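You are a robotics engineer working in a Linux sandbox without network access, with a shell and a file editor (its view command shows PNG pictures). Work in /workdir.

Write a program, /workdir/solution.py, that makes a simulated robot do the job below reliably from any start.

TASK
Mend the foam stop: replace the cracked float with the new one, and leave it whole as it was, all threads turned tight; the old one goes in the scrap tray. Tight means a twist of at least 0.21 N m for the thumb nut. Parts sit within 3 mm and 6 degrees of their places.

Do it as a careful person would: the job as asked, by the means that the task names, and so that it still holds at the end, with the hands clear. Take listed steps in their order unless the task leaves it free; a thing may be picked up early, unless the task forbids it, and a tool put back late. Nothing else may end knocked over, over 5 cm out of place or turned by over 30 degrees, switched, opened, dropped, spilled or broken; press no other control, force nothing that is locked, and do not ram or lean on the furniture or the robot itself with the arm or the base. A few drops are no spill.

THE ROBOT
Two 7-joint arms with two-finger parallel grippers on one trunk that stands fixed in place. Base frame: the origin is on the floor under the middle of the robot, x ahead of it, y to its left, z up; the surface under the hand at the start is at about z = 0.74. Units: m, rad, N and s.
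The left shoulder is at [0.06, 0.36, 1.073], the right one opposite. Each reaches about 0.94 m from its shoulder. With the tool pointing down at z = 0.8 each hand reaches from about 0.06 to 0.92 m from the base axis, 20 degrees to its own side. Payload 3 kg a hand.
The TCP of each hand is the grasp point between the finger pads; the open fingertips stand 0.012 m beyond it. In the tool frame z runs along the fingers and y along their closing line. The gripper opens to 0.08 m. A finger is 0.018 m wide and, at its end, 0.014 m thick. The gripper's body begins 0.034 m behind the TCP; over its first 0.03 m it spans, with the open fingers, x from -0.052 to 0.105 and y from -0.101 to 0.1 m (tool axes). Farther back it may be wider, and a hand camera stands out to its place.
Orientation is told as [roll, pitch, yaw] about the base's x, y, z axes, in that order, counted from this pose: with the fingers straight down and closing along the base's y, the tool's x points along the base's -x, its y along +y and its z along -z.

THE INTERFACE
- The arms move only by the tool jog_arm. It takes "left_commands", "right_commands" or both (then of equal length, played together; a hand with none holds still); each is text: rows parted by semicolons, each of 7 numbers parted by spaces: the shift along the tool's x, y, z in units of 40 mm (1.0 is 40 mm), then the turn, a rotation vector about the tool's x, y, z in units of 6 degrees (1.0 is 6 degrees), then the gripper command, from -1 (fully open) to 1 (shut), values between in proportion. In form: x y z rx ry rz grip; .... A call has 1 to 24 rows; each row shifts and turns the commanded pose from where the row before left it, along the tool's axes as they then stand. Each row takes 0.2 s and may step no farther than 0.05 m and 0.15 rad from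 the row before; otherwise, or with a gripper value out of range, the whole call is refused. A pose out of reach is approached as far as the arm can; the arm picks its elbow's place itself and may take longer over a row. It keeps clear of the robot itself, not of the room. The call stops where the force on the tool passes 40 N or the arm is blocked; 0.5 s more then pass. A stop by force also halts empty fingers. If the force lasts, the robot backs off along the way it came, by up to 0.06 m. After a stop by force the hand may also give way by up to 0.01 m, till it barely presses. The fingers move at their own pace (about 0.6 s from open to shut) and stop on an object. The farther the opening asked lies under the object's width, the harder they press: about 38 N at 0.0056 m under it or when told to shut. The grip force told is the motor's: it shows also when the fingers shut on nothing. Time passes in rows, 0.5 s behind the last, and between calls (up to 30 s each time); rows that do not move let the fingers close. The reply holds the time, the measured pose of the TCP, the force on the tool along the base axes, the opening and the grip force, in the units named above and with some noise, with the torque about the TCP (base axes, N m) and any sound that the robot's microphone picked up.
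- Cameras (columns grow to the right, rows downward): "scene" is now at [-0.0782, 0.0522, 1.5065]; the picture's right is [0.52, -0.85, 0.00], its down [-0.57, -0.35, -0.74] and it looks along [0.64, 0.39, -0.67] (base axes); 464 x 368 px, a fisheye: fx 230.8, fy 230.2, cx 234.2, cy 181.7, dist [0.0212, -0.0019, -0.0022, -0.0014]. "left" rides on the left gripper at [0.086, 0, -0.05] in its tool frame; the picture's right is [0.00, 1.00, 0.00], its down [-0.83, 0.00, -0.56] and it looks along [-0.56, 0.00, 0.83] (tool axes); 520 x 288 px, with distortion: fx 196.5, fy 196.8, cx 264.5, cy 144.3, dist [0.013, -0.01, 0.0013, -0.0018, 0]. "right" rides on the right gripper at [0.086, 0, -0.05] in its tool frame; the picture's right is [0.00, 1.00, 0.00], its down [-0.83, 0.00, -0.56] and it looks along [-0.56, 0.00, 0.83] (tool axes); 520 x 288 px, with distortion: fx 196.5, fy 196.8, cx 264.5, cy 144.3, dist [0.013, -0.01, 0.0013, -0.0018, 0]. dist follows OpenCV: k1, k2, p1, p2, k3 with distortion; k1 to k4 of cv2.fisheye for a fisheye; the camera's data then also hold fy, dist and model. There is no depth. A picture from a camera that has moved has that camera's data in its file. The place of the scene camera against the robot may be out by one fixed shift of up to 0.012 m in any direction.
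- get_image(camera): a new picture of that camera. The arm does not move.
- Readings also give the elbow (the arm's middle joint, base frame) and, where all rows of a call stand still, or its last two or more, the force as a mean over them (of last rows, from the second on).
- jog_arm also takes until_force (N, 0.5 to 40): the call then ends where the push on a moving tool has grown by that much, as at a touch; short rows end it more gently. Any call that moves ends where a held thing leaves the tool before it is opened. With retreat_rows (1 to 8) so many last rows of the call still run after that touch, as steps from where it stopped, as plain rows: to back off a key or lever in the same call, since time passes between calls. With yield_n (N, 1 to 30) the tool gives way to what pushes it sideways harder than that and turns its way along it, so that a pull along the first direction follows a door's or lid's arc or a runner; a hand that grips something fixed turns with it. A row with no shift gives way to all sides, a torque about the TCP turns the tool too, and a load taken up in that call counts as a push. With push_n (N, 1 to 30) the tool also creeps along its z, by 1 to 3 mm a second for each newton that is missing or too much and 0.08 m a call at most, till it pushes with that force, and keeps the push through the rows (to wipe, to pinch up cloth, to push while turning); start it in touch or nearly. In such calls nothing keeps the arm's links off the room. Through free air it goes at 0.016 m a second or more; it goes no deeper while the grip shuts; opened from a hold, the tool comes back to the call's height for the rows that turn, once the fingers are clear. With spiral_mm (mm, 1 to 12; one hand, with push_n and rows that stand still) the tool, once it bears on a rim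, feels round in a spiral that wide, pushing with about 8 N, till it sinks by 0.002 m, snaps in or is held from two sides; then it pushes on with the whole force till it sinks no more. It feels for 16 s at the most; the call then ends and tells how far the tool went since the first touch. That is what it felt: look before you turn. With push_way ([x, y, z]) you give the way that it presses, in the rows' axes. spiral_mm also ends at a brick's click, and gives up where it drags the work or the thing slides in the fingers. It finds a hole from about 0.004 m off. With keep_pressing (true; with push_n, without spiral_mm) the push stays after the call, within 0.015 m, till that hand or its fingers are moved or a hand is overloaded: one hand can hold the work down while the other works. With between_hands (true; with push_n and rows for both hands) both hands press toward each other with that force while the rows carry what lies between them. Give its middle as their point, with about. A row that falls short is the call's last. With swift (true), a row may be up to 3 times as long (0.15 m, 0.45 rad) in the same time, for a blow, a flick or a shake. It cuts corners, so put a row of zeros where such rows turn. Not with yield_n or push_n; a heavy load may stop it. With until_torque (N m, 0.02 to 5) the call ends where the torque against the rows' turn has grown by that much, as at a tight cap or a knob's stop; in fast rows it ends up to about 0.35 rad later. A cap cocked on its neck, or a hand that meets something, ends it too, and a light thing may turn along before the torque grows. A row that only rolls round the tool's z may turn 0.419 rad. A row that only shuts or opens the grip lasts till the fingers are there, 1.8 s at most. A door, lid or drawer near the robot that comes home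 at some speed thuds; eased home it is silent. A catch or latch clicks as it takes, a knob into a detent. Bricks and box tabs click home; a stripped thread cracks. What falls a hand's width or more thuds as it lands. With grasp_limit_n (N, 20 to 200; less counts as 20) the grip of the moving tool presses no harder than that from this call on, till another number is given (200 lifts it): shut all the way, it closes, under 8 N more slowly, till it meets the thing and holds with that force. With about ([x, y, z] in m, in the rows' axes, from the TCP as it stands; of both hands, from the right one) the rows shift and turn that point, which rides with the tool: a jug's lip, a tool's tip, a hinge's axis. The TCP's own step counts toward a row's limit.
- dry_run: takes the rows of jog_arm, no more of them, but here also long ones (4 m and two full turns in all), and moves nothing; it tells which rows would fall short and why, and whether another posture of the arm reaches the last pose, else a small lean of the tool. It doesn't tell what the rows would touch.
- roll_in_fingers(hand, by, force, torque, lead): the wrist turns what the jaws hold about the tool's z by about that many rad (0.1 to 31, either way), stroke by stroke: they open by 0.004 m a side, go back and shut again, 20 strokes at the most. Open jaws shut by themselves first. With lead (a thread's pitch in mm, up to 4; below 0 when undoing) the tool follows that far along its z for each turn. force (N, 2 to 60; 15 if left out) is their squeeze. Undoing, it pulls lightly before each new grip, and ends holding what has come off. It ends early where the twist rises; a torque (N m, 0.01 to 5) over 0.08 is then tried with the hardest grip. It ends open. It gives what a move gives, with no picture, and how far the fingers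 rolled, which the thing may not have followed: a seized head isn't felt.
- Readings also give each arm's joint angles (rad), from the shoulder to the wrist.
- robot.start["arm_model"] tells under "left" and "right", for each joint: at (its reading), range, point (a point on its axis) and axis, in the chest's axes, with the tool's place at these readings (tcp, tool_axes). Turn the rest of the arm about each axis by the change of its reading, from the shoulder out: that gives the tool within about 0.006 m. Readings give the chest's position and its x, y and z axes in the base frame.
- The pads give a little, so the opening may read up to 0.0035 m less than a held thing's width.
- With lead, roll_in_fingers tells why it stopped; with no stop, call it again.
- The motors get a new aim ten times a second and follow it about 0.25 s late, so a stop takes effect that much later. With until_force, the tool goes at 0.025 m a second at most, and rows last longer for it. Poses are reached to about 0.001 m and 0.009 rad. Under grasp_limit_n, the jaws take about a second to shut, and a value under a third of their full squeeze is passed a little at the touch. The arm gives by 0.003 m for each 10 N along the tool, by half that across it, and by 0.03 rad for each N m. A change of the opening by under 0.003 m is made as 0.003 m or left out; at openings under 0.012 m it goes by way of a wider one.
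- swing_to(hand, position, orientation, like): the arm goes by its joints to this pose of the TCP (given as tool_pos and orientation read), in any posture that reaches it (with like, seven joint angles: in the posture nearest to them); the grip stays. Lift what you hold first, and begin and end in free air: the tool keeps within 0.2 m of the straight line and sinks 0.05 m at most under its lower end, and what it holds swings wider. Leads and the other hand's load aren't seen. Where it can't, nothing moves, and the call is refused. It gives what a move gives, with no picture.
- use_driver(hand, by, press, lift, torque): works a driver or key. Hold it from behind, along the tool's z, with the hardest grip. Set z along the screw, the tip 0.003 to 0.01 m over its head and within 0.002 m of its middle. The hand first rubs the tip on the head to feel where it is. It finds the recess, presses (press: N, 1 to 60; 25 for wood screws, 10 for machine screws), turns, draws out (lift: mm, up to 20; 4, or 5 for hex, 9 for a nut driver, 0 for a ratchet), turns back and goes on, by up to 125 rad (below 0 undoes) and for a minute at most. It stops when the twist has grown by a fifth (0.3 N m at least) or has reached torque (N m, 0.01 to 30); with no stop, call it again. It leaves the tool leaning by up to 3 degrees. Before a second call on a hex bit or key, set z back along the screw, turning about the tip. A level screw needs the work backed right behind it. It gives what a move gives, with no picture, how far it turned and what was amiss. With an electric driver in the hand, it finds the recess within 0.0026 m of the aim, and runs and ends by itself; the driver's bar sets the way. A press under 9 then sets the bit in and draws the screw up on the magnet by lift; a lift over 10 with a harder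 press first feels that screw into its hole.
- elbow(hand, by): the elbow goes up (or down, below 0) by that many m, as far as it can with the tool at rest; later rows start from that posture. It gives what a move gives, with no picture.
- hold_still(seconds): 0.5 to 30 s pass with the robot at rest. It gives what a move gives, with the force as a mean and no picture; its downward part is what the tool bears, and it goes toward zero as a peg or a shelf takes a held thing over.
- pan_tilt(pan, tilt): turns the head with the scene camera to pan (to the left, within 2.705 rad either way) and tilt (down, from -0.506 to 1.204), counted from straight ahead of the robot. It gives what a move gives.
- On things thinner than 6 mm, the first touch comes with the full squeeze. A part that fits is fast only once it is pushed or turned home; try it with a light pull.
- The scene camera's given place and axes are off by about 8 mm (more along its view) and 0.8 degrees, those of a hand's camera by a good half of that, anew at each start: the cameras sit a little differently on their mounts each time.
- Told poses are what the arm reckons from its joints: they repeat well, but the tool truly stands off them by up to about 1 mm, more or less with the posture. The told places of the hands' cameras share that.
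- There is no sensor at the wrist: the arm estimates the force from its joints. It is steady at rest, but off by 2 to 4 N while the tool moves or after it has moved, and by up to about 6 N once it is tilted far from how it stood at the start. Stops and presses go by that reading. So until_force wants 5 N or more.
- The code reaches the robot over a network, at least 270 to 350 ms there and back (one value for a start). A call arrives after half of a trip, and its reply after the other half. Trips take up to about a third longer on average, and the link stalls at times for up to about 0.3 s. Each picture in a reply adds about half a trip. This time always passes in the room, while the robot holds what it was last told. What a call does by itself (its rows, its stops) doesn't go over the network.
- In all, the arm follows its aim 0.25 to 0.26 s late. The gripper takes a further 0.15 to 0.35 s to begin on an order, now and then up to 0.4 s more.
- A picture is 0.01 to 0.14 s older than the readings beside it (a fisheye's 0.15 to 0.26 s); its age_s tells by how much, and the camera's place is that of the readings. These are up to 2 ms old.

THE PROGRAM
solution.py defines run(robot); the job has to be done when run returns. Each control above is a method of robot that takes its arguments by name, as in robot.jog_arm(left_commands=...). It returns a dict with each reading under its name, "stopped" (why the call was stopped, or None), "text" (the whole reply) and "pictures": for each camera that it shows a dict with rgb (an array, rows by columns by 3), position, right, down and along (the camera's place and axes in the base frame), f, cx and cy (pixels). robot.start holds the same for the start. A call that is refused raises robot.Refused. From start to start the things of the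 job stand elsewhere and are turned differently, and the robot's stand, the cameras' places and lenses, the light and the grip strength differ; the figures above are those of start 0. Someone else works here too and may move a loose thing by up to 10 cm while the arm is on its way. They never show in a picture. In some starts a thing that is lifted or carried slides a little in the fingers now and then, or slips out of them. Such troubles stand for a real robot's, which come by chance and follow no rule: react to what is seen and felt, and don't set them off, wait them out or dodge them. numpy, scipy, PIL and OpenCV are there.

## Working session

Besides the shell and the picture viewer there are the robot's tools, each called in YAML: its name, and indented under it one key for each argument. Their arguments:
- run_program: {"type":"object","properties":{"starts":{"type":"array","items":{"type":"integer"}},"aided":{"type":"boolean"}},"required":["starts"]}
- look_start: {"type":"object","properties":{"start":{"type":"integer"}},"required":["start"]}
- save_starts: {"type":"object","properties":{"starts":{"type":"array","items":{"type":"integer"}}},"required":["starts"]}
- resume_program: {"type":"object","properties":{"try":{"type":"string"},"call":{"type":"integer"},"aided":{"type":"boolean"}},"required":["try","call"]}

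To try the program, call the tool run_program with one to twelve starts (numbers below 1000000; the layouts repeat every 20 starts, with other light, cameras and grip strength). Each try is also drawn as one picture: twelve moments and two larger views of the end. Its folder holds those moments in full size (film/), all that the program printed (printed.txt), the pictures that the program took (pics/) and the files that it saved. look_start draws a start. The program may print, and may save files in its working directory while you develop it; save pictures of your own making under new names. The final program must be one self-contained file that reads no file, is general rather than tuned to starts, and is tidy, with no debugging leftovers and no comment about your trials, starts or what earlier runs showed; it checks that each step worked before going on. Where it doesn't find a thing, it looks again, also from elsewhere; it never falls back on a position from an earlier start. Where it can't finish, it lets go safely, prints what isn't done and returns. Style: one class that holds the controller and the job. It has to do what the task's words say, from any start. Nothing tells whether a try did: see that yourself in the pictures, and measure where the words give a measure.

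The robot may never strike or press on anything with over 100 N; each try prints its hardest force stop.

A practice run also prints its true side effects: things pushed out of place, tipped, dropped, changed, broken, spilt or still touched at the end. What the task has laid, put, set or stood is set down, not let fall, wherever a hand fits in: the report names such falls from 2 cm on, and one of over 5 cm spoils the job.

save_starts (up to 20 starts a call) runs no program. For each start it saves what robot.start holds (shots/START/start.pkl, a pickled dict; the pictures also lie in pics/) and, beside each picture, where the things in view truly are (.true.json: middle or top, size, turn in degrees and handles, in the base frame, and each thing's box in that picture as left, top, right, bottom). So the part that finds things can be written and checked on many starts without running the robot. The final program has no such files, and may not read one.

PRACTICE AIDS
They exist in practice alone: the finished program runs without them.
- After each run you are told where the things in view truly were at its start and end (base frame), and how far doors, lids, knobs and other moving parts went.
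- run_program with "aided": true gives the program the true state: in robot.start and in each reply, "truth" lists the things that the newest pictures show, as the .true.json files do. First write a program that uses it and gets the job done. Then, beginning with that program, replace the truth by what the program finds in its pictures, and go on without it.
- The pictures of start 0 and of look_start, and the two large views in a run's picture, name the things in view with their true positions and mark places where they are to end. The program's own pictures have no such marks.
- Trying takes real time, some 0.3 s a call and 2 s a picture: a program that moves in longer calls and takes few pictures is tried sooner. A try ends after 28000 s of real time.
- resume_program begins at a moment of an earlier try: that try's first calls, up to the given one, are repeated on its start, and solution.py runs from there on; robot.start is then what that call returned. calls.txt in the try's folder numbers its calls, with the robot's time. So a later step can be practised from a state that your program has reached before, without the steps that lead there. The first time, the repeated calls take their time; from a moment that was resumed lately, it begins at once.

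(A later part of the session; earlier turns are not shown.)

```bash
cd /workdir && wc -l dev/main.py && sed -n 1,420p dev/main.py
```

```text
1092 dev/main.py
"""Mends the foam stop: the thumb nut, the head and the sight tube come off, the cracked float goes into
the scrap tray, the new float goes onto the rod, and the rest goes back with the nut turned tight.

The hand cameras are calibrated on the nut; parts are found by fitting the edges of their turned shapes
to the pictures. A hand's pose is [x, y, z, roll, tilt, yaw], as the robot reads it.
"""
from types import SimpleNamespace

import cv2
import numpy as np
from scipy.spatial.transform import Rotation

UP = np.array([0.0, 0.0, 1.0])
SIDE = {"left": 1, "right": -1}
SHOULDER = {hand: np.array([0.06, 0.36 * side]) for hand, side in SIDE.items()}
SHOULDER_HEIGHT, UPPER_ARM, FOREARM, WRIST_OFFSET, HAND_LENGTH = 1.073, 0.327, 0.393, 0.088, 0.207
WRIST_TURNS = np.radians(np.arange(-105, 196, 15))  # yaw of the right hand against its arm; the left is mirrored
TILT, BACK_TILT = 0.87, -0.45  # how far a hand can lean either way at the table; TILT takes the palm past the rod
HOVER = 0.085  # height over a grip from which a part is looked at
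WOOD = (0.32, 0.38)  # the table's colour, to which pictures are balanced: log of red over green, and of green over blue
SEEN = 0.38  # share of its edges by which a part counts as seen


def turned_part(label, sections, seat, tilt, rise, reversible):
    """A round part: its half sections (radius and height in mm, anticlockwise), the height of its middle
    over the table when fitted, and the hand's tilt and height over that middle for fitting it."""
    sections = np.array(sections, float) / 1000
    return SimpleNamespace(label=label, sections=sections, radius=sections[..., 0].max(), half=sections[..., 1].max(),
                           seat=seat, tilt=tilt, rise=rise, reversible=reversible)


NUT = [[(4.2, -10), (9, -10), (9, -3.7), (16.4, -3.7), (16.4, 10), (4.2, 10)]]
HEAD = [[(4.3, -13), (18, -13), (18, -3.2), (26.6, -3.2), (26.5, 13), (4.3, 13)]]
TUBE = [[(21.9, h), (25.3, h), (25.3, h + 1.4), (21.9, h + 1.4)] for h in (-40, 38.6)]  # its two frosted rims
FLOAT = [[(6.6, -19), (12, -19), (17, -13.8), (17, 13.8), (12, 19), (6.6, 19)]]
PARTS = {
    "nut": turned_part("thumb nut", NUT, 0.153, 0.0, 0.005, False),
    "head": turned_part("chamber head", HEAD, 0.130, 0.0, 0.003, False),
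    "tube": turned_part("sight tube", TUBE, 0.085, TILT, 0.024, True),
    "old": turned_part("cracked float", FLOAT, 0.072, TILT, 0.008, True),
    "new": turned_part("new float", FLOAT, 0.072, TILT, 0.007, True),
}
ROD_TOP, THREAD, PITCH_MM, TIGHT = 0.157, 0.007, 1.25, 0.21  # THREAD: the nut's travel from loose to home
PLATE, TRAY, TRAY_HEIGHT, TRAY_FLOOR = (0.14, 0.10), (0.13, 0.10), 0.028, 0.004
TALL = 0.28  # height granted to whatever else stands on the table

CELL = 0.003
GRID = np.stack(np.meshgrid(np.arange(0.12, 1.1, CELL), np.arange(-0.7, 0.7, CELL), indexing="ij"), axis=-1)


# Geometry

def unit(vectors):
    return vectors / np.maximum(np.linalg.norm(vectors, axis=-1, keepdims=True), 1e-12)


def ramp(x, zero, one):
    return np.clip((x - zero) / (one - zero), 0.0, 1.0)


def wrap(angle):
    return (angle + np.pi) % (2 * np.pi) - np.pi


def level(angle):
    """Level unit vectors with these headings."""
    return np.stack([np.cos(angle), np.sin(angle), np.zeros_like(angle)], axis=-1)


def heading(vector):
    return np.arctan2(vector[1], vector[0])


def gap(a, b):
    """Distance as seen from above."""
    return np.linalg.norm(a[..., :2] - b[..., :2], axis=-1)


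def circle(radius, height, count):
    return radius * level(np.linspace(0, 2 * np.pi, count, endpoint=False)) + height * UP


def turn(vector):
    return cv2.Rodrigues(np.asarray(vector, float))[0]


def frame_of(axis):
    """Axes (columns) whose third is `axis`."""
    x = unit(np.cross([0.0, 1.0, 0.0] if abs(axis[1]) < 0.9 else [1.0, 0.0, 0.0], axis))
    return np.column_stack([x, np.cross(axis, x), axis])


def tool_axes(pose):
    return Rotation.from_euler("xyz", pose[..., 3:]).as_matrix() * [-1, 1, -1]


def shifted(pose, shift):
    return pose + np.r_[shift, 0, 0, 0]


def half_height(name, axis):
    """Half the height that a part takes up with its axis this way."""
    kind = PARTS[name]
    return kind.half * abs(axis[2]) + kind.radius * np.hypot(axis[0], axis[1])


def resting_axes(name):
    """The ways a part can rest on the table: on an end, or on its side at some heading."""
    if PARTS[name].reversible:
        return [UP, *level(np.radians(np.arange(0, 180, 20)))]
    return [UP, -UP, *level(np.radians(np.arange(0, 360, 30)))]


def righting_tilt(name, tilt, axis):
    """For a part with this axis in the tool's axes: the tilt at which to set it down, and the quarter turns
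    it is then still from upright. None for those where no tilt brings it nearer than the present one."""
    if abs(axis[1]) > 0.7:
        return tilt, None
    upright = np.arctan2(-axis[0], axis[2]) + np.pi
    upright = tilt + (wrap(2 * (upright - tilt)) / 2 if PARTS[name].reversible else wrap(upright - tilt))
    nearest = np.clip(upright, BACK_TILT, TILT + 0.1)
    if abs(upright - nearest) > 0.1:
        nearest = np.clip(upright, BACK_TILT, TILT)
    for quarters in (0, 1):
        if abs(abs(upright - nearest) - quarters * np.pi / 2) < 0.33 and (not quarters or abs(nearest - tilt) > 1):
            return nearest, quarters
    return tilt, None


def hand_points(opening):
    """Points on the fingers, the palm and the camera, in the tool's axes."""
    fingers = [(x, side * (opening / 2 + y), z) for x in (-0.009, 0.009) for side in (-1, 1)
               for y, z in ((0, 0.012), (0.014, 0.012), (0.02, -0.012))]
    palm = [(x, y, z) for y in np.linspace(-0.101, 0.101, 17)
            for x, z in ((-0.032, -0.044), (-0.02, -0.034), (0, -0.034), (0.02, -0.034), (0.032, -0.044))]
    boxes = [(x, y, z) for y in (-0.018, 0, 0.018)
             for x, z in ((-0.04, -0.05), (-0.052, -0.05), (-0.052, -0.07), (-0.052, -0.09), (0.055, -0.07),
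                          (0.072, -0.04), (0.093, -0.04), (0.112, -0.04), (0.112, -0.085))]
    return np.vstack([fingers, palm, boxes])


def arm_spheres(hand, poses):
    """Spheres around the wrist and the forearm, the elbow being up: their middles for each pose, and their radii."""
    along, shoulder = tool_axes(poses)[..., 2], np.r_[SHOULDER[hand], SHOULDER_HEIGHT]
    wrist = hub = poses[:, :3] - HAND_LENGTH * along
    for _ in range(3):
        span = np.linalg.norm(wrist - shoulder, axis=1, keepdims=True)
        out = (wrist - shoulder) / span
        way = np.clip((span ** 2 + UPPER_ARM ** 2 - FOREARM ** 2) / (2 * span), -UPPER_ARM, UPPER_ARM)
        elbow = shoulder + way * out + np.sqrt(UPPER_ARM ** 2 - way ** 2) * unit(UP - out[:, 2:] * out)
        back = unit(elbow - wrist)
        side = unit(np.cross(along, back))
        wrist = hub + WRIST_OFFSET * np.cross(side, along)
    spheres = [(hub + way * along, radius) for way, radius in ((0.07, 0.068), (0.01, 0.068), (-0.04, 0.058))]
    spheres += [(wrist + way * back + aside * side, radius) for way, aside, radius in (
        (0, 0, 0.06), (0, 0.075, 0.06), (0.08, 0.085, 0.05), (0.16, 0.06, 0.065), (0.24, 0.01, 0.075), (0.35, 0, 0.08))]
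    return np.stack([middle for middle, _ in spheres], axis=1), np.array([radius for _, radius in spheres])


def strain(hand, pose):
    """A rough measure of how awkward a pose is for the arm: stretched, folded, or with the wrist bent or wound."""
    along = tool_axes(pose)[:, 2]
    wrist = pose[:2] - HAND_LENGTH * along[:2] - SHOULDER[hand]
    wound = SIDE[hand] * (heading(pose[:2] - SHOULDER[hand]) - pose[5])
    return (((np.linalg.norm(wrist) - 0.54) / 0.23) ** 4 + ((wound - 0.8) / 2.9) ** 4
            + 8 * max(along[:2] @ unit(wrist) - 0.3, 0) ** 2)


# Pictures

def make_view(picture, pose, opening):
    """A hand camera's picture, with that hand's pose and opening and a colour cue (0 to 1) for each thing."""
    rgb = picture["rgb"].astype(np.float32)
    soft = cv2.GaussianBlur(rgb, (0, 0), 0.8)
    log = np.log(soft + 8)
    a, b, value = log[..., 0] - log[..., 1], log[..., 1] - log[..., 2], soft.max(axis=2)
    warm = (a + b > 0.2) & (np.abs(a - b) < 0.25)
    if warm.mean() > 0.1:
        a, b = a + WOOD[0] - np.median(a[warm]), b + WOOD[1] - np.median(b[warm])
    grey = ramp(a, 0.28, 0.14) * ramp(a + b, -0.6, -0.35)
    streak = ramp(cv2.morphologyEx(log.min(axis=2), cv2.MORPH_TOPHAT, np.ones((17, 17), np.uint8)), 0.2, 0.55)
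    cues = {
        "wood": ramp(a + b, 0.25, 0.4) * ramp(np.abs(a - b), 0.25, 0.17) * ramp(a + b, 1.1, 0.95),
        "tray": ramp(a - b, 0.3, 0.5) * ramp(a, 0.45, 0.6),
        "nut": ramp(-(a + b), 0.25, 0.6),
        "head": grey * ramp(value, 225, 190),
        "rims": grey * streak,
        "tube": grey * (0.6 + 0.4 * streak),
        "old": ramp(b - a, -0.14, 0.21) * ramp(a + b, 0.2, 0.35) * ramp(np.minimum(a, b - 0.1), 0.5, 0.4),
        "new": ramp(a + b, 0.78, 0.98) * ramp(b - 0.5 * a, 0.0, 0.12) * ramp(a, 0.36, 0.44) * ramp(value, 50, 90),
    }
    return SimpleNamespace(
        lab=cv2.cvtColor(cv2.GaussianBlur(rgb, (0, 0), 0.6) / 255, cv2.COLOR_RGB2Lab), cues=cues,
        eye=np.array(picture["position"], float),
        axes=np.array([picture["right"], picture["down"], picture["along"]], float),
        focal=np.array([picture["f"], picture["fy"]]), middle=np.array([picture["cx"], picture["cy"]]),
        dist=np.array(picture["dist"], float), tcp=pose[:3], tool=tool_axes(pose), opening=opening)


def remount(view, error):
    """The view with its camera shifted by error[:3] and turned by error[3:], in its own axes."""
    return SimpleNamespace(**{**vars(view), "eye": view.eye + error[:3] @ view.axes,
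                              "axes": turn(error[3:]) @ view.axes})


def project(view, points):
    """Pixels of points in the base frame; far outside the picture for what the lens does not cover."""
    q = (points - view.eye) @ view.axes.T
    depth = np.maximum(q[..., 2], 1e-6)
    x, y = q[..., 0] / depth, q[..., 1] / depth
    r2 = np.minimum(x * x + y * y, 4.0)
    k1, k2, p1, p2, k3 = view.dist
    gain = 1 + r2 * (k1 + r2 * (k2 + r2 * k3))
    bent = np.stack([x * gain + 2 * p1 * x * y + p2 * (r2 + 2 * x * x),
                     y * gain + p1 * (r2 + 2 * y * y) + 2 * p2 * x * y], axis=-1)
    return np.where((r2 < 4.0)[..., None], bent * view.focal + view.middle, -1e3)


def sample(image, pixels):
    at = pixels.astype(np.float32)
    return cv2.remap(image, at[..., 0], at[..., 1], cv2.INTER_LINEAR, borderMode=cv2.BORDER_REPLICATE)


def in_sight(view, points):
    """The points' pixels, and which of them lie in the picture and are not hidden by the hand's own fingers."""
    pixels = project(view, points)
    height, width = view.lab.shape[:2]
    seen = np.all((pixels > 1) & (pixels < [width - 2, height - 2]), axis=-1)
    eye = (view.eye - view.tcp) @ view.tool
    ray = (points - view.eye) @ view.tool
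    for x in (0.011, -0.011):
        share = (x - eye[0]) / np.minimum(ray[..., 0], -1e-6)
        y, z = np.abs(eye[1] + share * ray[..., 1]) - view.opening / 2, eye[2] + share * ray[..., 2]
        seen &= ~((share < 1) & (z < 0.014) & (y > -0.001) & (y < 0.02 + np.maximum(-z, 0)))
    return pixels, seen


def plan_view(view, cue, height):
    """A cue as it lies on the grid at this height, 0 where that is out of sight, and the cells in sight."""
    pixels, seen = in_sight(view, np.dstack([GRID, np.full(GRID.shape[:2], height)]))
    return sample(cue, pixels) * seen, seen


def blobs(plan, radius):
    """High where a patch of about that radius stands out on the grid."""
    return cv2.GaussianBlur(plan, (0, 0), 0.75 * radius / CELL) - cv2.GaussianBlur(plan, (0, 0), 1.9 * radius / CELL)


def peaks(plan, least, count):
    """Height and place of the highest peaks on the grid, highest first."""
    cells = np.argwhere((plan > least) & (plan == cv2.dilate(plan, np.ones((11, 11), np.uint8))))
    return sorted(((plan[i, j], GRID[i, j]) for i, j in cells), key=lambda peak: -peak[0])[:count]


def match_rectangle(plan, size, allowed):
    """The rectangle, centred on an allowed cell, where `plan` is most positive inside and most negative
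    just outside: how well it matches (up to 1), its middle and its heading."""
    steps = np.arange(-36, 37) * CELL
    offsets = np.stack(np.meshgrid(steps, steps, indexing="ij"), axis=-1)
    best = (-1.0, None, None)
    for angle in np.radians(np.arange(0, 180, 6)):
        beyond = np.max(np.abs(offsets @ turn(angle * UP)[:2, :2]) - np.array(size) / 2, axis=-1)
        kernel = (beyond < 0) * 1.0 - ((beyond > 0) & (beyond < 0.02))
        match = cv2.filter2D(plan, -1, kernel / np.abs(kernel).sum(), borderType=cv2.BORDER_CONSTANT) * allowed
        if match.max() > best[0]:
            best = (match.max(), GRID[np.unravel_index(match.argmax(), match.shape)], angle)
    return best


def inside_section(section, points):
    """Which points (in the part's axes) lie in the solid that the section sweeps."""
    r, h = np.hypot(points[..., 0], points[..., 1]), points[..., 2]
    inside = np.zeros(r.shape, bool)
    for (r0, h0), (r1, h1) in zip(section, np.roll(section, -1, axis=0)):
        if h0 != h1:
            inside ^= ((h0 > h) != (h1 > h)) & (r < r0 + (h - h0) * (r1 - r0) / (h1 - h0))
    return inside


def edge_points(name, eye, focal):
    """Edges of a part as seen from `eye`, in the part's axes: points, outward directions, tangents,
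    and which of them lie on its outline."""
    kind, opaque, edges = PARTS[name], name != "tube", []
    spacing = max(2.0 * np.linalg.norm(eye) / focal, 0.0012)

    def flank(r, h, side):
        normal = unit(np.array([side[1], -side[0]]))
        cosine = (r - normal[1] / normal[0] * (eye[2] - h)) / max(np.hypot(*eye[:2]), 1e-9)
        for sign in (1, -1) if abs(cosine) < 1 else ():
            radial = level(heading(eye) + sign * np.arccos(cosine))
            along, count = side[0] * radial + side[1] * UP, int(np.linalg.norm(side) / spacing) + 1
            line = r * radial + h * UP + (np.arange(count) + 0.5)[:, None] / count * along
            face = normal[0] * radial + normal[1] * UP
            edges.append([line, 0 * line + face, 0 * line + unit(along), np.ones(count, bool)])

    for section in kind.sections:
        sides = np.roll(section, -1, axis=0) - section
        normals = unit(np.column_stack([sides[:, 1], -sides[:, 0]]))
        for i, (r, h) in enumerate(section):
            if sides[i - 1, 0] * sides[i, 1] > sides[i - 1, 1] * sides[i, 0]:
                radial = circle(1, 0, int(2 * np.pi * r / spacing) + 6)
                ring = r * radial + h * UP
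                faces = [n[0] * radial + n[1] * UP for n in (normals[i - 1], normals[i])]
                facing = sum(np.sum(face * (eye - ring), axis=1) > 0 for face in faces)
                keep = facing >= 1 if opaque else facing == 1
                edges.append([a[keep] for a in (ring, sum(faces), np.cross(UP, radial), (facing == 1) & (r > 0.008))])
            if normals[i, 0] > 0.1 and opaque:
                flank(r, h, sides[i])
    if not opaque:
        flank(kind.radius - 0.002, -kind.half, np.array([0, 2 * kind.half]))
    points, outward, tangents, outline = (np.concatenate(column) for column in zip(*edges))
    if not opaque:
        return points, outward, tangents, outline
    steps = np.geomspace(0.0008, 0.05, 14)[:, None, None] * unit(eye - points)
    lifted = points + 0.0002 * unit(outward)
    free = ~inside_section(kind.sections[0], lifted + steps).any(axis=0)
    outline &= ~inside_section(kind.sections[0], lifted - steps).any(axis=0)
    return points[free], outward[free], tangents[free], outline[free]


def find_edges(view, name, centre, frame, reach):
    """Searches `reach` pixels across each modelled edge. Returns the model's points (in the part's axes),
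    the directions of search, the pixels found, and weights that average 1 if every edge shows clearly."""
    local, outward, tangent, outline = edge_points(name, (view.eye - centre) @ frame, view.focal[0])
    points = centre + local @ frame.T
    pixels, seen = in_sight(view, points)
    strokes = project(view, points + 1e-4 * tangent @ frame.T) - pixels
    length = np.linalg.norm(strokes, axis=1) + 1e-6
    across = unit(strokes)[:, ::-1] * [1, -1]
    across *= np.sign(np.sum(across * (project(view, points + 1e-4 * outward @ frame.T) - pixels), axis=1))[:, None]
    offsets = np.arange(-reach - 1.5, reach + 1.6, 0.5)
    lines = pixels[:, None] + offsets[None, :, None] * across[:, None]
    lab, cue = sample(view.lab, lines), sample(view.cues[name], lines)
    slope = np.linalg.norm(lab[:, 4:-2] - lab[:, 2:-4], axis=2)
    gate = np.where(outline[:, None], np.clip(cue[:, :-6] - 0.8 * cue[:, 6:], 0, 1),
                    np.maximum(cue[:, :-6], cue[:, 6:]))
    offsets = offsets[3:-3]
    peak = np.zeros(slope.shape, bool)
    peak[:, 1:-1] = (slope[:, 1:-1] >= slope[:, :-2]) & (slope[:, 1:-1] > slope[:, 2:])
    merit = np.sqrt(slope) * gate * peak * np.exp(-0.5 * (offsets / reach) ** 2)
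    best, row = np.clip(merit.argmax(axis=1), 1, len(offsets) - 2), np.arange(len(local))
    low, top, high = slope[row, best - 1], slope[row, best], slope[row, best + 1]
    shift = offsets[best] + 0.25 * np.clip((low - high) / np.minimum(low - 2 * top + high, -1e-6), -1, 1)
    weight = ramp(top, 1.5, 5.0) * ramp(gate[row, best], 0.1, 0.5) * peak[row, best] * seen
    return local, across, pixels + shift[:, None] * across, weight * np.minimum(length / np.mean(length), 2)


def fit_edges(scene, spread, reaches=(0.008, 0.006, 0.004, 0.002, 0.001, 0.001)):
    """Adjusts the unknowns x, zero within `spread` beforehand, till the modelled edges lie on those in the
    pictures. scene(x) lists (view, name, centre, frame). Returns x and the share of the edges matched."""
    x, score = np.zeros(len(spread)), 0.0
    scale = np.mean([view.focal[0] / np.linalg.norm(centre - view.eye) for view, _, centre, _ in scene(x)])
    for reach in np.clip(np.round(scale * np.array(reaches)), 2, 30):
        if any(np.linalg.norm(centre - view.eye) < 0.045 for view, _, centre, _ in scene(x)):
            return x, 0.0
        found = [find_edges(*item, reach) for item in scene(x)]
        weight = np.concatenate([edges[3] for edges in found])
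        if weight.mean() < 0.1:
            return x, 0.0

        def misses(values):
            return np.concatenate([np.sum((project(view, centre + local @ frame.T) - pixels) * across, axis=1)
                                   for (view, _, centre, frame), (local, across, pixels, _) in zip(scene(values), found)])

        miss = misses(x)
        slopes = np.column_stack([(misses(x + step) - miss) / 0.01 for step in np.diag(0.01 * spread)])
        move = np.zeros(len(x))
        for width in reach * np.array([0.6, 0.4, 0.3, 0.3]):
            weighted = slopes.T * weight / (1 + ((miss + slopes @ move) / width) ** 2) ** 2
            move = -np.linalg.solve(weighted @ slopes + 4 * np.eye(len(x)), weighted @ miss + 4 * x / spread)
        x = x + move * spread
        score = np.mean(weight * np.exp(-0.5 * ((miss + slopes @ move) / 0.8) ** 2))
    return x, score


def fit_part(view, name, centre, axis, spread, basis=np.eye(3)):
    """The part's pose near the given one. `spread` tells how far it may be shifted along, and turned about,
    the columns of `basis`."""
    start = frame_of(axis)

    def pose(x):
        return centre + basis @ x[:3], turn(basis @ x[3:]) @ start

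    x, score = fit_edges(lambda x: [(view, name, *pose(x))], np.array(spread))
    centre, frame = pose(x)
    return SimpleNamespace(centre=centre, axis=frame[:, 2], score=score)


def best_fit(fits, least=SEEN):
    """The fit that matches best, or None if none matches."""
    return max((fit for fit in fits if fit and fit.score > least), key=lambda fit: fit.score, default=None)


class FoamStopJob:
    """The controller and the job. A step that goes wrong raises RuntimeError and is tried again."""

    def __init__(self, robot):
        self.robot = robot
        self.state = robot.start
        self.aim = {hand: self.measured(hand) for hand in SIDE}  # the poses as commanded
        self.jaws = dict.fromkeys(SIDE, 0.08)  # the openings as commanded
        self.mount = {hand: np.zeros(6) for hand in SIDE}  # how each camera sits off its told place
        self.table = 0.74
        self.rod = {}  # foot of the rod's axis, as each hand finds it
        self.pipes = None  # heading of the stop's two fittings
        self.tray = None
        self.parts = dict.fromkeys(PARTS)  # where each part rests; None while it is held or lost
        self.held = None
        self.chosen, self.failures = None, []  # the hand and pose last chosen, and those with which a step went wrong
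        self.wood_room = self.edge_room = self.tall_room = self.surface = None  # maps of the table

    # Moving

    def measured(self, hand):
        """The hand's pose as read, its yaw unwound by the last joint's angle."""
        pose = np.r_[self.state[f"{hand}_tool_pos"], self.state[f"{hand}_orientation"]]
        wrist = pose[:3] - HAND_LENGTH * tool_axes(pose)[:, 2]
        wound = heading(wrist[:2] - SHOULDER[hand]) + SIDE[hand] * self.state[f"{hand}_joint angles"][6]
        pose[5] = wound + wrap(pose[5] - wound)
        return pose
```

```bash
cd /workdir && sed -n 420,770p dev/main.py
```

```text
        return pose

    def command(self, hand, control, goal=None, /, **options):
        """Calls a control that moves `hand`, to `goal` if that is known. Returns why it was stopped, if it was."""
        self.state = getattr(self.robot, control)(**options)
        pose, stopped = self.measured(hand), self.state["stopped"]
        if goal is not None and np.all(np.abs(pose - goal) < [0.0025] * 3 + [0.025] * 3):
            pose = goal + 0.3 * (pose - goal)
        self.aim[hand] = pose
        if self.held and ("left the tool" in (stopped or "") or self.state[f"{self.held.hand}_opening"] < 0.012):
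            name, self.held = self.held.name, None
            raise RuntimeError(f"the {PARTS[name].label} has slipped out of the fingers")
        return stopped

    def rows(self, hand, poses):
        axes = tool_axes(poses)
        shifts = np.einsum("ni,nij->nj", np.diff(poses[:, :3], axis=0), axes[:-1]) / 0.04
        turns = Rotation.from_matrix(axes[:-1].transpose(0, 2, 1) @ axes[1:]).as_rotvec() / np.radians(6)
        grip = np.full(len(shifts), 1 - self.jaws[hand] / 0.04)
        return {f"{hand}_commands": "; ".join(" ".join(f"{value:.5f}" for value in row)
                                              for row in np.column_stack([shifts, turns, grip]))}

    @staticmethod
    def line(start, goal, stride, swing):
        change = goal - start
        count = max(np.linalg.norm(change[:3]) / stride, np.linalg.norm(change[3:]) / swing, 1)
        return np.linspace(start, goal, int(np.ceil(count)) + 1)

    def jog(self, hand, goal, stride, swing=0.13, **options):
        """Goes straight to `goal` in rows of that size. Returns why it was stopped, if it was."""
        poses = self.line(self.aim[hand], goal, stride, swing)
        for first in range(0, len(poses) - 1, 24):
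            part = poses[first:first + 25]
            stopped = self.command(hand, "jog_arm", part[-1], **self.rows(hand, part), **options)
            if stopped:
                return stopped
        return None

    def move(self, hand, goal, stride=None):
        """Goes through free air to `goal`, more gently with a part in the hand."""
        for _ in range(3):
            if np.all(np.abs(goal - self.aim[hand]) < [0.002] * 3 + [0.02] * 3):
                return
            stopped = self.jog(hand, goal, stride or (0.025 if self.held else 0.045), 0.1 if self.held else 0.13)
            if stopped:
                raise RuntimeError(f"the {hand} hand was stopped on its way: {stopped}")
        raise RuntimeError(f"the {hand} hand does not reach its aim")

    def lower(self, hand, depth, stride):
        """Goes straight down by `depth`, or till the hand or its load touches. Returns whether it touched."""
        return bool(self.jog(hand, shifted(self.aim[hand], -depth * UP), stride, until_force=6))

    def rise(self, hand):
        """Goes straight up to a height for looking, and clear of the rod if it is near."""
        pose = self.aim[hand]
        height = min(pose[2] + HOVER, max(pose[2], self.table + 0.16))
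        if self.rod and gap(pose, self.rod[hand]) < 0.05:
            height = max(height, self.over_rod(hand, pose))
        if height > pose[2] + 0.002:
            stopped = self.jog(hand, shifted(pose, (height - pose[2]) * UP), 0.012)
            if stopped:
                raise RuntimeError(f"the {hand} hand was stopped on its way up: {stopped}")

    def set_jaws(self, hand, opening, force=30):
        self.jaws[hand] = min(opening, 0.08)
        self.jog(hand, self.aim[hand], 1, grasp_limit_n=force)

    # Planning

    def obstacles(self):
        """What stands on the table, as upright cylinders: x, y, top and radius."""
        foot = self.rod["right"]
        things = [(foot + ROD_TOP * UP, 0.005), (foot + 0.053 * UP, 0.036)]
        if self.pipes is not None:
            things += [(foot + side * way * level(self.pipes) + 0.032 * UP, 0.011)
                       for side in (-1, 1) for way in (0.044, 0.056, 0.068)]
        if self.tray:
            corners = np.array([(1, 1), (-1, 1), (-1, -1), (1, -1), (1, 1)]) * TRAY / 2
            for start, end in zip(corners, corners[1:]):
                things += [(self.tray.centre + self.tray.axes @ [x, y, TRAY_HEIGHT], 0.003)
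                           for x, y in np.linspace(start, end, 16)]
        for name, part in self.parts.items():
            if part:
                kind, top = PARTS[name], part.centre + half_height(name, part.axis) * UP
                way = max(kind.half - 0.6 * kind.radius, 0) * part.axis * [1, 1, 0]
                things += [(top + side * way, kind.radius) for side in (-1, 0, 1)]
        return np.array([(*top, radius) for top, radius in things])

    def outline(self, hand):
        """Points on the hand and its load, in the tool's axes."""
        if not self.held:
            return hand_points(self.jaws[hand])
        kind, frame = PARTS[self.held.name], frame_of(self.held.axis)
        load = np.vstack([circle(share * kind.radius, end * kind.half, 12) for end in (-1, 1) for share in (0.5, 1)])
        return np.vstack([hand_points(self.held.width + 0.015), self.held.centre + load @ frame.T])

    def clearance(self, hand, poses, obstacles):
        """For each pose, the least distance of the arm and its load from the obstacles and from anything tall."""
        points = poses[:, None, :3] + self.outline(hand) @ tool_axes(poses).transpose(0, 2, 1)
        middles, radii = arm_spheres(hand, poses)
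        points, radii = np.hstack([points, middles]), np.r_[np.zeros(points.shape[1]), radii]
        beside, above = gap(points[:, :, None], obstacles) - obstacles[:, 3], points[..., 2:] - obstacles[:, 2]
        apart = np.where((beside > 0) & (above > 0), np.hypot(beside, above), np.maximum(beside, above)).min(axis=2)
        height = points[..., 2] - self.table
        room = sample(self.tall_room, (points[..., 1::-1] - GRID[0, 0, ::-1]) / CELL)
        return (np.minimum(apart, np.maximum(room + 0.15 * height, height - TALL)) - radii).min(axis=1)

    def over_rod(self, hand, pose):
        """The height of the TCP at which the hand and its load pass over the rod."""
        lowest = (self.outline(hand) @ tool_axes(pose)[2]).min()
        return self.table + ROD_TOP + (0.025 if self.held else 0.045) - lowest

    def route(self, hand, goal):
        """Corners of the lowest clear way to `goal`: up, across and down."""
        obstacles, start = self.obstacles(), self.aim[hand]
        margin = min(0.03, self.clearance(hand, np.array([start, goal]), obstacles).min() - 0.002)
        across = self.line(start, goal, 0.01, 0.08)
        across[:, 2] = max(start[2], goal[2])
        while across[0, 2] < self.table + TALL + 0.1 and self.clearance(hand, across, obstacles).min() < margin:
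            across[:, 2] += 0.02
        return [across[0], across[-1], goal]

    def travel(self, hand, goal):
        for corner in self.route(hand, goal):
            self.move(hand, corner)

    def park(self, hand):
        self.travel(hand, np.array([0.36, 0.47 * SIDE[hand], self.table + 0.36, 0, 0, -0.3 * SIDE[hand]]))

    def postures(self, hand, point, tilt, offset=np.zeros(3), yaws=None, cost=0.0):
        """The clear poses that put `offset` (tool's axes) on `point`, each as (cost, hand, pose)."""
        bearing = heading(point[:2] - SHOULDER[hand])
        turns = WRIST_TURNS if yaws is None else 0.8 + wrap(SIDE[hand] * (bearing - np.array(yaws)) - 0.8)
        poses = np.array([[*point, 0, tilt, bearing - SIDE[hand] * angle] for angle in turns])
        poses[:, :3] -= tool_axes(poses) @ offset
        obstacles = self.obstacles()
        obstacles[gap(obstacles, point) < 0.03, 2] = 0
        rooms = self.clearance(hand, poses, obstacles)
        costs = cost + 2 * ramp(rooms, 0.03, 0) ** 2 + 0.08 * np.abs(poses[:, 5] - self.aim[hand][5])
        for failed_hand, failed in self.failures:
            costs += 3 * (failed_hand == hand) * np.all(np.abs(poses - failed) < [0.04] * 3 + [1, 0.2, 0.5], axis=1)
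        return [(cost + strain(hand, pose), hand, pose) for cost, pose, room in zip(costs, poses, rooms) if room > 0.001]

    def hover(self, hand, pose):
        """The pose from which the hand goes straight down to `pose`."""
        height = self.over_rod(hand, pose) if gap(pose, self.rod[hand]) < 0.05 else 0
        return shifted(pose, max(height - pose[2], 0.04 if self.held else HOVER) * UP)

    def choose(self, postures, purpose, descend=True):
        """The cheapest posture that the arm reaches, the other hand being out of its way."""
        for _, hand, pose in sorted(postures, key=lambda posture: posture[0])[:16]:
            self.park("left" if hand == "right" else "right")
            corners = [self.aim[hand], *self.route(hand, self.hover(hand, pose) if descend else pose), pose]
            poses = np.vstack([corners[0], *(self.line(a, b, 0.2, 0.5)[1:] for a, b in zip(corners, corners[1:]))])
            if len(poses) <= 25 and "fall short" not in self.robot.dry_run(**self.rows(hand, poses))["text"]:
                self.chosen = hand, pose
                return self.chosen
        raise RuntimeError(f"no hand reaches {purpose}")

    def free_spots(self, hand):
        """Bare places on the table near the stop, with room around them and far from its edge; the handiest first."""
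        spots = GRID[::7, ::7].reshape(-1, 2)
        room, edge = self.wood_room[::7, ::7].ravel(), self.edge_room[::7, ::7].ravel()
        obstacles = self.obstacles()
        apart = (gap(spots[:, None], obstacles) - obstacles[:, 3]).min(axis=1)
        cost = (4 * gap(spots, self.rod[hand]) + ((gap(spots, SHOULDER[hand]) - 0.52) / 0.2) ** 2
                + 3 * ramp(room, 0.1, 0.04) ** 2 + 3 * ramp(apart, 0.11, 0.04) ** 2 + 3 * ramp(edge, 0.25, 0.05) ** 2)
        return [(cost[i], np.r_[spots[i], self.table]) for i in np.argsort(cost)[:30:2]
                if room[i] > 0.045 and apart[i] > 0.045]

    # Seeing

    def look(self, hand):
        picture = self.robot.get_image(camera=hand)["pictures"][hand]
        return remount(make_view(picture, self.measured(hand), self.state[f"{hand}_opening"]), self.mount[hand])

    def map_table(self, views):
        """Maps the table: where it is bare, and where something large, such as the leaflet, stands on it."""
        def mask(cells, operation, size):
            return cv2.morphologyEx(cells.astype(np.uint8), operation, np.ones((int(size / CELL) | 1,) * 2, np.uint8))

        def distance(cells):
            return cv2.distanceTransform(cells.astype(np.uint8), cv2.DIST_L2, 5) * CELL

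        def share(cue):
            plans, seen = zip(*(plan_view(view, view.cues[cue], self.table) for view in views))
            return np.sum(plans, axis=0) / np.maximum(np.sum(seen, axis=0), 1)

        wood = mask(share("wood") > 0.45, cv2.MORPH_OPEN, 0.03)
        known = wood | mask(share("tray") > 0.3, cv2.MORPH_OPEN, 0.03)
        front = GRID[np.argmax(wood.mean(axis=1) > 0.15), 0, 0]
        disc = cv2.getStructuringElement(cv2.MORPH_ELLIPSE, (int(0.14 / CELL) | 1,) * 2)
        tall = cv2.morphologyEx(1 - known, cv2.MORPH_OPEN, disc)
        for _ in range(12):
            tall = mask(tall, cv2.MORPH_DILATE, CELL * 2) & (1 - known)
        self.surface = (tall == 0) & (GRID[..., 0] >= front)
        tall[GRID[..., 0] < front + 0.1] = 0
        self.tall_room = distance(1 - tall) - 3 * distance(tall)
        self.wood_room = distance(mask(wood, cv2.MORPH_CLOSE, 0.015) & self.surface)
        self.edge_room = distance(self.surface)

    def guesses(self, view, name):
        """Places and axes at which the picture may show the part resting on the table."""
        kind = PARTS[name]
        plan = blobs(plan_view(view, view.cues[name], self.table + min(kind.half, kind.radius))[0], kind.radius)
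        found = [(place, axis) for _, place in peaks(plan * self.surface, 0.08, 4) for axis in resting_axes(name)]
        if name == "tube":
            rims, plan = cv2.dilate(view.cues["rims"], np.ones((3, 3), np.uint8)), 0
            shifts = np.round(circle(kind.radius - 0.0015, 0, 16)[:, :2] / CELL).astype(int)
            for height in (0, 2 * kind.half):
                layer = plan_view(view, rims, self.table + height)[0]
                plan = plan + np.mean([np.roll(layer, shift, axis=(0, 1)) for shift in shifts], axis=0) / 2
            found += [(place, UP) for _, place in peaks(plan * self.surface, 0.25, 5)]
        return found

    def fit_resting(self, view, name, centre, axis):
        if gap(centre, self.rod["right"]) < 0.03:
            return fit_part(view, name, centre, axis, (0.003, 0.003, 0.005, 0.05, 0.05, 0.05))
        lean = 0.01 if abs(axis[2]) > 0.98 else 0.1
        return fit_part(view, name, centre, axis, (0.01, 0.01, 0.001, lean, lean, 0.3))

    def spot(self, view, name):
        """The part anywhere in the picture, on the table or on the rod; None if it is not seen."""
        foot, kind = self.rod["right"], PARTS[name]
        taken = [part.centre for other, part in self.parts.items() if part and other != name] + [foot]
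        poses = [(np.r_[place, self.table + half_height(name, axis)], axis) for place, axis in self.guesses(view, name)
                 if gap(np.array(taken), place).min() > 0.02]
        poses += [(foot + height * UP, UP) for height in np.arange(kind.seat, ROD_TOP + kind.half + 0.004, 0.007)]
        first = best_fit((self.fit_resting(view, name, *pose) for pose in poses), least=0.25)
        if not first or gap(first.centre, foot) < 0.03:
            return best_fit([first])
        sight = (first.centre - view.eye) / (first.centre[2] - view.eye[2])
        poses = [(first.centre + (self.table + half_height(name, axis) - first.centre[2]) * sight, axis)
                 for axis in resting_axes(name)]
        return best_fit([first, *(self.fit_resting(view, name, *pose) for pose in poses)])

    def confirm(self, hand, name):
        """Looks whether the part is where it was thought to be. Notes where it is, or that it is not seen."""
        view, part = self.look(hand), self.parts[name]
        found = best_fit([self.fit_resting(view, name, part.centre, part.axis)], least=0.25)
        other = None if found and found.score > 0.5 and part.axis[2] > 0.98 and part.sure else self.spot(view, name)
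        if other and (not found or other.score > found.score + 0.1 * part.sure):
            found = other
        self.note(name, found, sure=found is not None and gap(found.centre, view.eye) < 0.15)
        if not found:
            raise RuntimeError(f"the {PARTS[name].label} is not seen where it was")

    def note(self, name, part, sure=False, fitted=False):
        """Records where a part rests. `sure`: its way up was seen from near; `fitted`: it is known to be in its seat."""
        if part:
            axis = -part.axis if PARTS[name].reversible and part.axis[2] < 0 else part.axis
            part = SimpleNamespace(centre=part.centre, axis=UP if axis[2] > 0.995 else axis, sure=sure, fitted=fitted)
        self.parts[name] = part

    def spot_tray(self, view):
        """Notes where the picture shows the tray; returns it, or None."""
        plan = plan_view(view, view.cues["tray"] - view.cues["wood"], self.table + TRAY_HEIGHT * 0.75)[0]
        match, place, angle = match_rectangle(plan, TRAY, self.surface & (cv2.blur(plan, (25, 25)) > 0.15))
        if match < 0.5:
            return None
        self.tray = SimpleNamespace(centre=np.r_[place, self.table], axes=turn(angle * UP))
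        return self.tray

    def search(self, find, label, near):
        """Looks at one place of the table after another, beginning at `near`, till find(view) gives something.
        The tool points at the place, so that neither the fingers nor their load hide it."""
        places = [np.array([x, y]) for x in (0.35, 0.55, 0.75) for y in (-0.4, -0.15, 0.1, 0.35)]
        for place in [near[:2], *sorted(places, key=lambda place: gap(place, near))]:
            hands = [self.held.hand] if self.held else SIDE
            tilt = self.aim[self.held.hand][4] if self.held else 0.3
            postures = [posture for hand in hands for posture in self.postures(
                hand, np.r_[place, self.table], tilt, np.array([0, 0, 0.23]), cost=gap(self.aim[hand], place))]
            try:
                hand, pose = self.choose(postures, "a place to look from", descend=False)
            except RuntimeError:
                continue
            self.travel(hand, pose)
            found = find(self.look(hand))
            if found:
                return found
        raise LookupError(f"the {label} is nowhere to be seen")

    def inspect(self):
        """Measures how the part sits in the fingers. If it has slid, then most likely straight down."""
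        held = self.held
        view = self.look(held.hand)
        centre, axis = self.load()
        basis = np.column_stack([np.cross(view.tool[:, 1], UP), view.tool[:, 1], UP])
        sunk, free = (best_fit((fit_part(view, held.name, centre - slide * UP, axis, spread, basis)
                                for slide in (0, 0.006, 0.012, 0.018, -0.006)), least=0.25)
                      for spread in ((0.0001, 0.001, 0.005, 0.005, 0.005, 0.005),
                                     (0.005, 0.001, 0.005, 0.005, 0.05, 0.005)))
        found = free if free and (not sunk or free.score > sunk.score + 0.12) else sunk
        if found:
            held.centre = (found.centre - view.tcp) @ view.tool * [1, 0, 1]
            axis = unit(found.axis @ view.tool * [1, 0, 1])
            if not held.axis[1] and axis @ held.axis < np.cos(0.05):
                held.axis = axis

    def load(self):
        """The middle and the axis of the held part, in the base frame."""
        pose = self.measured(self.held.hand)
        return pose[:3] + tool_axes(pose) @ self.held.centre, tool_axes(pose) @ self.held.axis

    # Getting to know the place

    def find_stop(self):
        """Looks at the table from above with both hands till the nut shows on top of the stop."""
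        views = []
        for x, y in ((0.42, 0.18), (0.55, 0.16), (0.36, 0.3), (0.6, 0.3)):
            for hand in sorted(SIDE, key=lambda hand: -SIDE[hand] * self.aim[hand][1]):
                self.move(hand, np.array([x, y * SIDE[hand], self.table + 0.4, 0, 0.1, 0]))
                views.append(self.look(hand))
            self.map_table(views)
            plans = [plan_view(view, view.cues["nut"], self.table + PARTS["nut"].seat)[0] for view in views]
            agreed = np.sort([blobs(plan, PARTS["nut"].radius) for plan in plans], axis=0)[-2]
            for _, place in peaks(agreed * self.surface, 0.15, 1):
                return np.r_[place, self.table], views
        raise LookupError("the foam stop is nowhere to be seen")

    def calibrate(self, hand):
        """Looks at the nut from several sides, which gives the rod's place and the camera's true mounting."""
        self.park("left" if hand == "right" else "right")
        top = self.rod[hand] + PARTS["nut"].seat * UP
        bearing, views = heading(top[:2] - SHOULDER[hand]), []
        for angle, tilt, height in ((0, 0, 0.11), (-1.2, 0, 0.08), (1, 0, 0.07), (2.4, 0, 0.07), (2.1, TILT, 0.075)):
            yaw = bearing - SIDE[hand] * angle
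            postures = self.postures(hand, top + height * UP, tilt, yaws=yaw + np.array([0, -0.3, 0.3]))
            postures = [(abs(pose[5] - yaw), hand, pose) for _, _, pose in postures]
            try:
                self.travel(*self.choose(postures, "a view of the nut", descend=False))
                views.append(self.look(hand))
            except RuntimeError as trouble:
                print(f"One view is left out: {trouble}.")
        if len(views) >= 3:
            x, score = fit_edges(lambda x: [(remount(view, x[:6]), "nut", top + x[6:], np.eye(3)) for view in views],
                                 np.array([0.004] * 3 + [0.007] * 3 + [0.01, 0.01, 0.003]),
                                 (0.018, 0.012, 0.008, 0.005, 0.003, 0.002, 0.001, 0.001))
            if score > 0.5:
                self.mount[hand] = x[:6]
                self.rod[hand] = self.rod[hand] + x[6:]
                return [remount(view, x[:6]) for view in views]
        raise LookupError(f"the nut is not seen well enough by the {hand} hand")

    def survey(self):
        foot, views = self.find_stop()
        self.rod = {hand: foot for hand in SIDE}
        self.note("head", SimpleNamespace(centre=foot + PARTS["head"].seat * UP, axis=UP))
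        for hand in SIDE:
            views += self.calibrate(hand)
        self.table = np.mean([foot[2] for foot in self.rod.values()])
```

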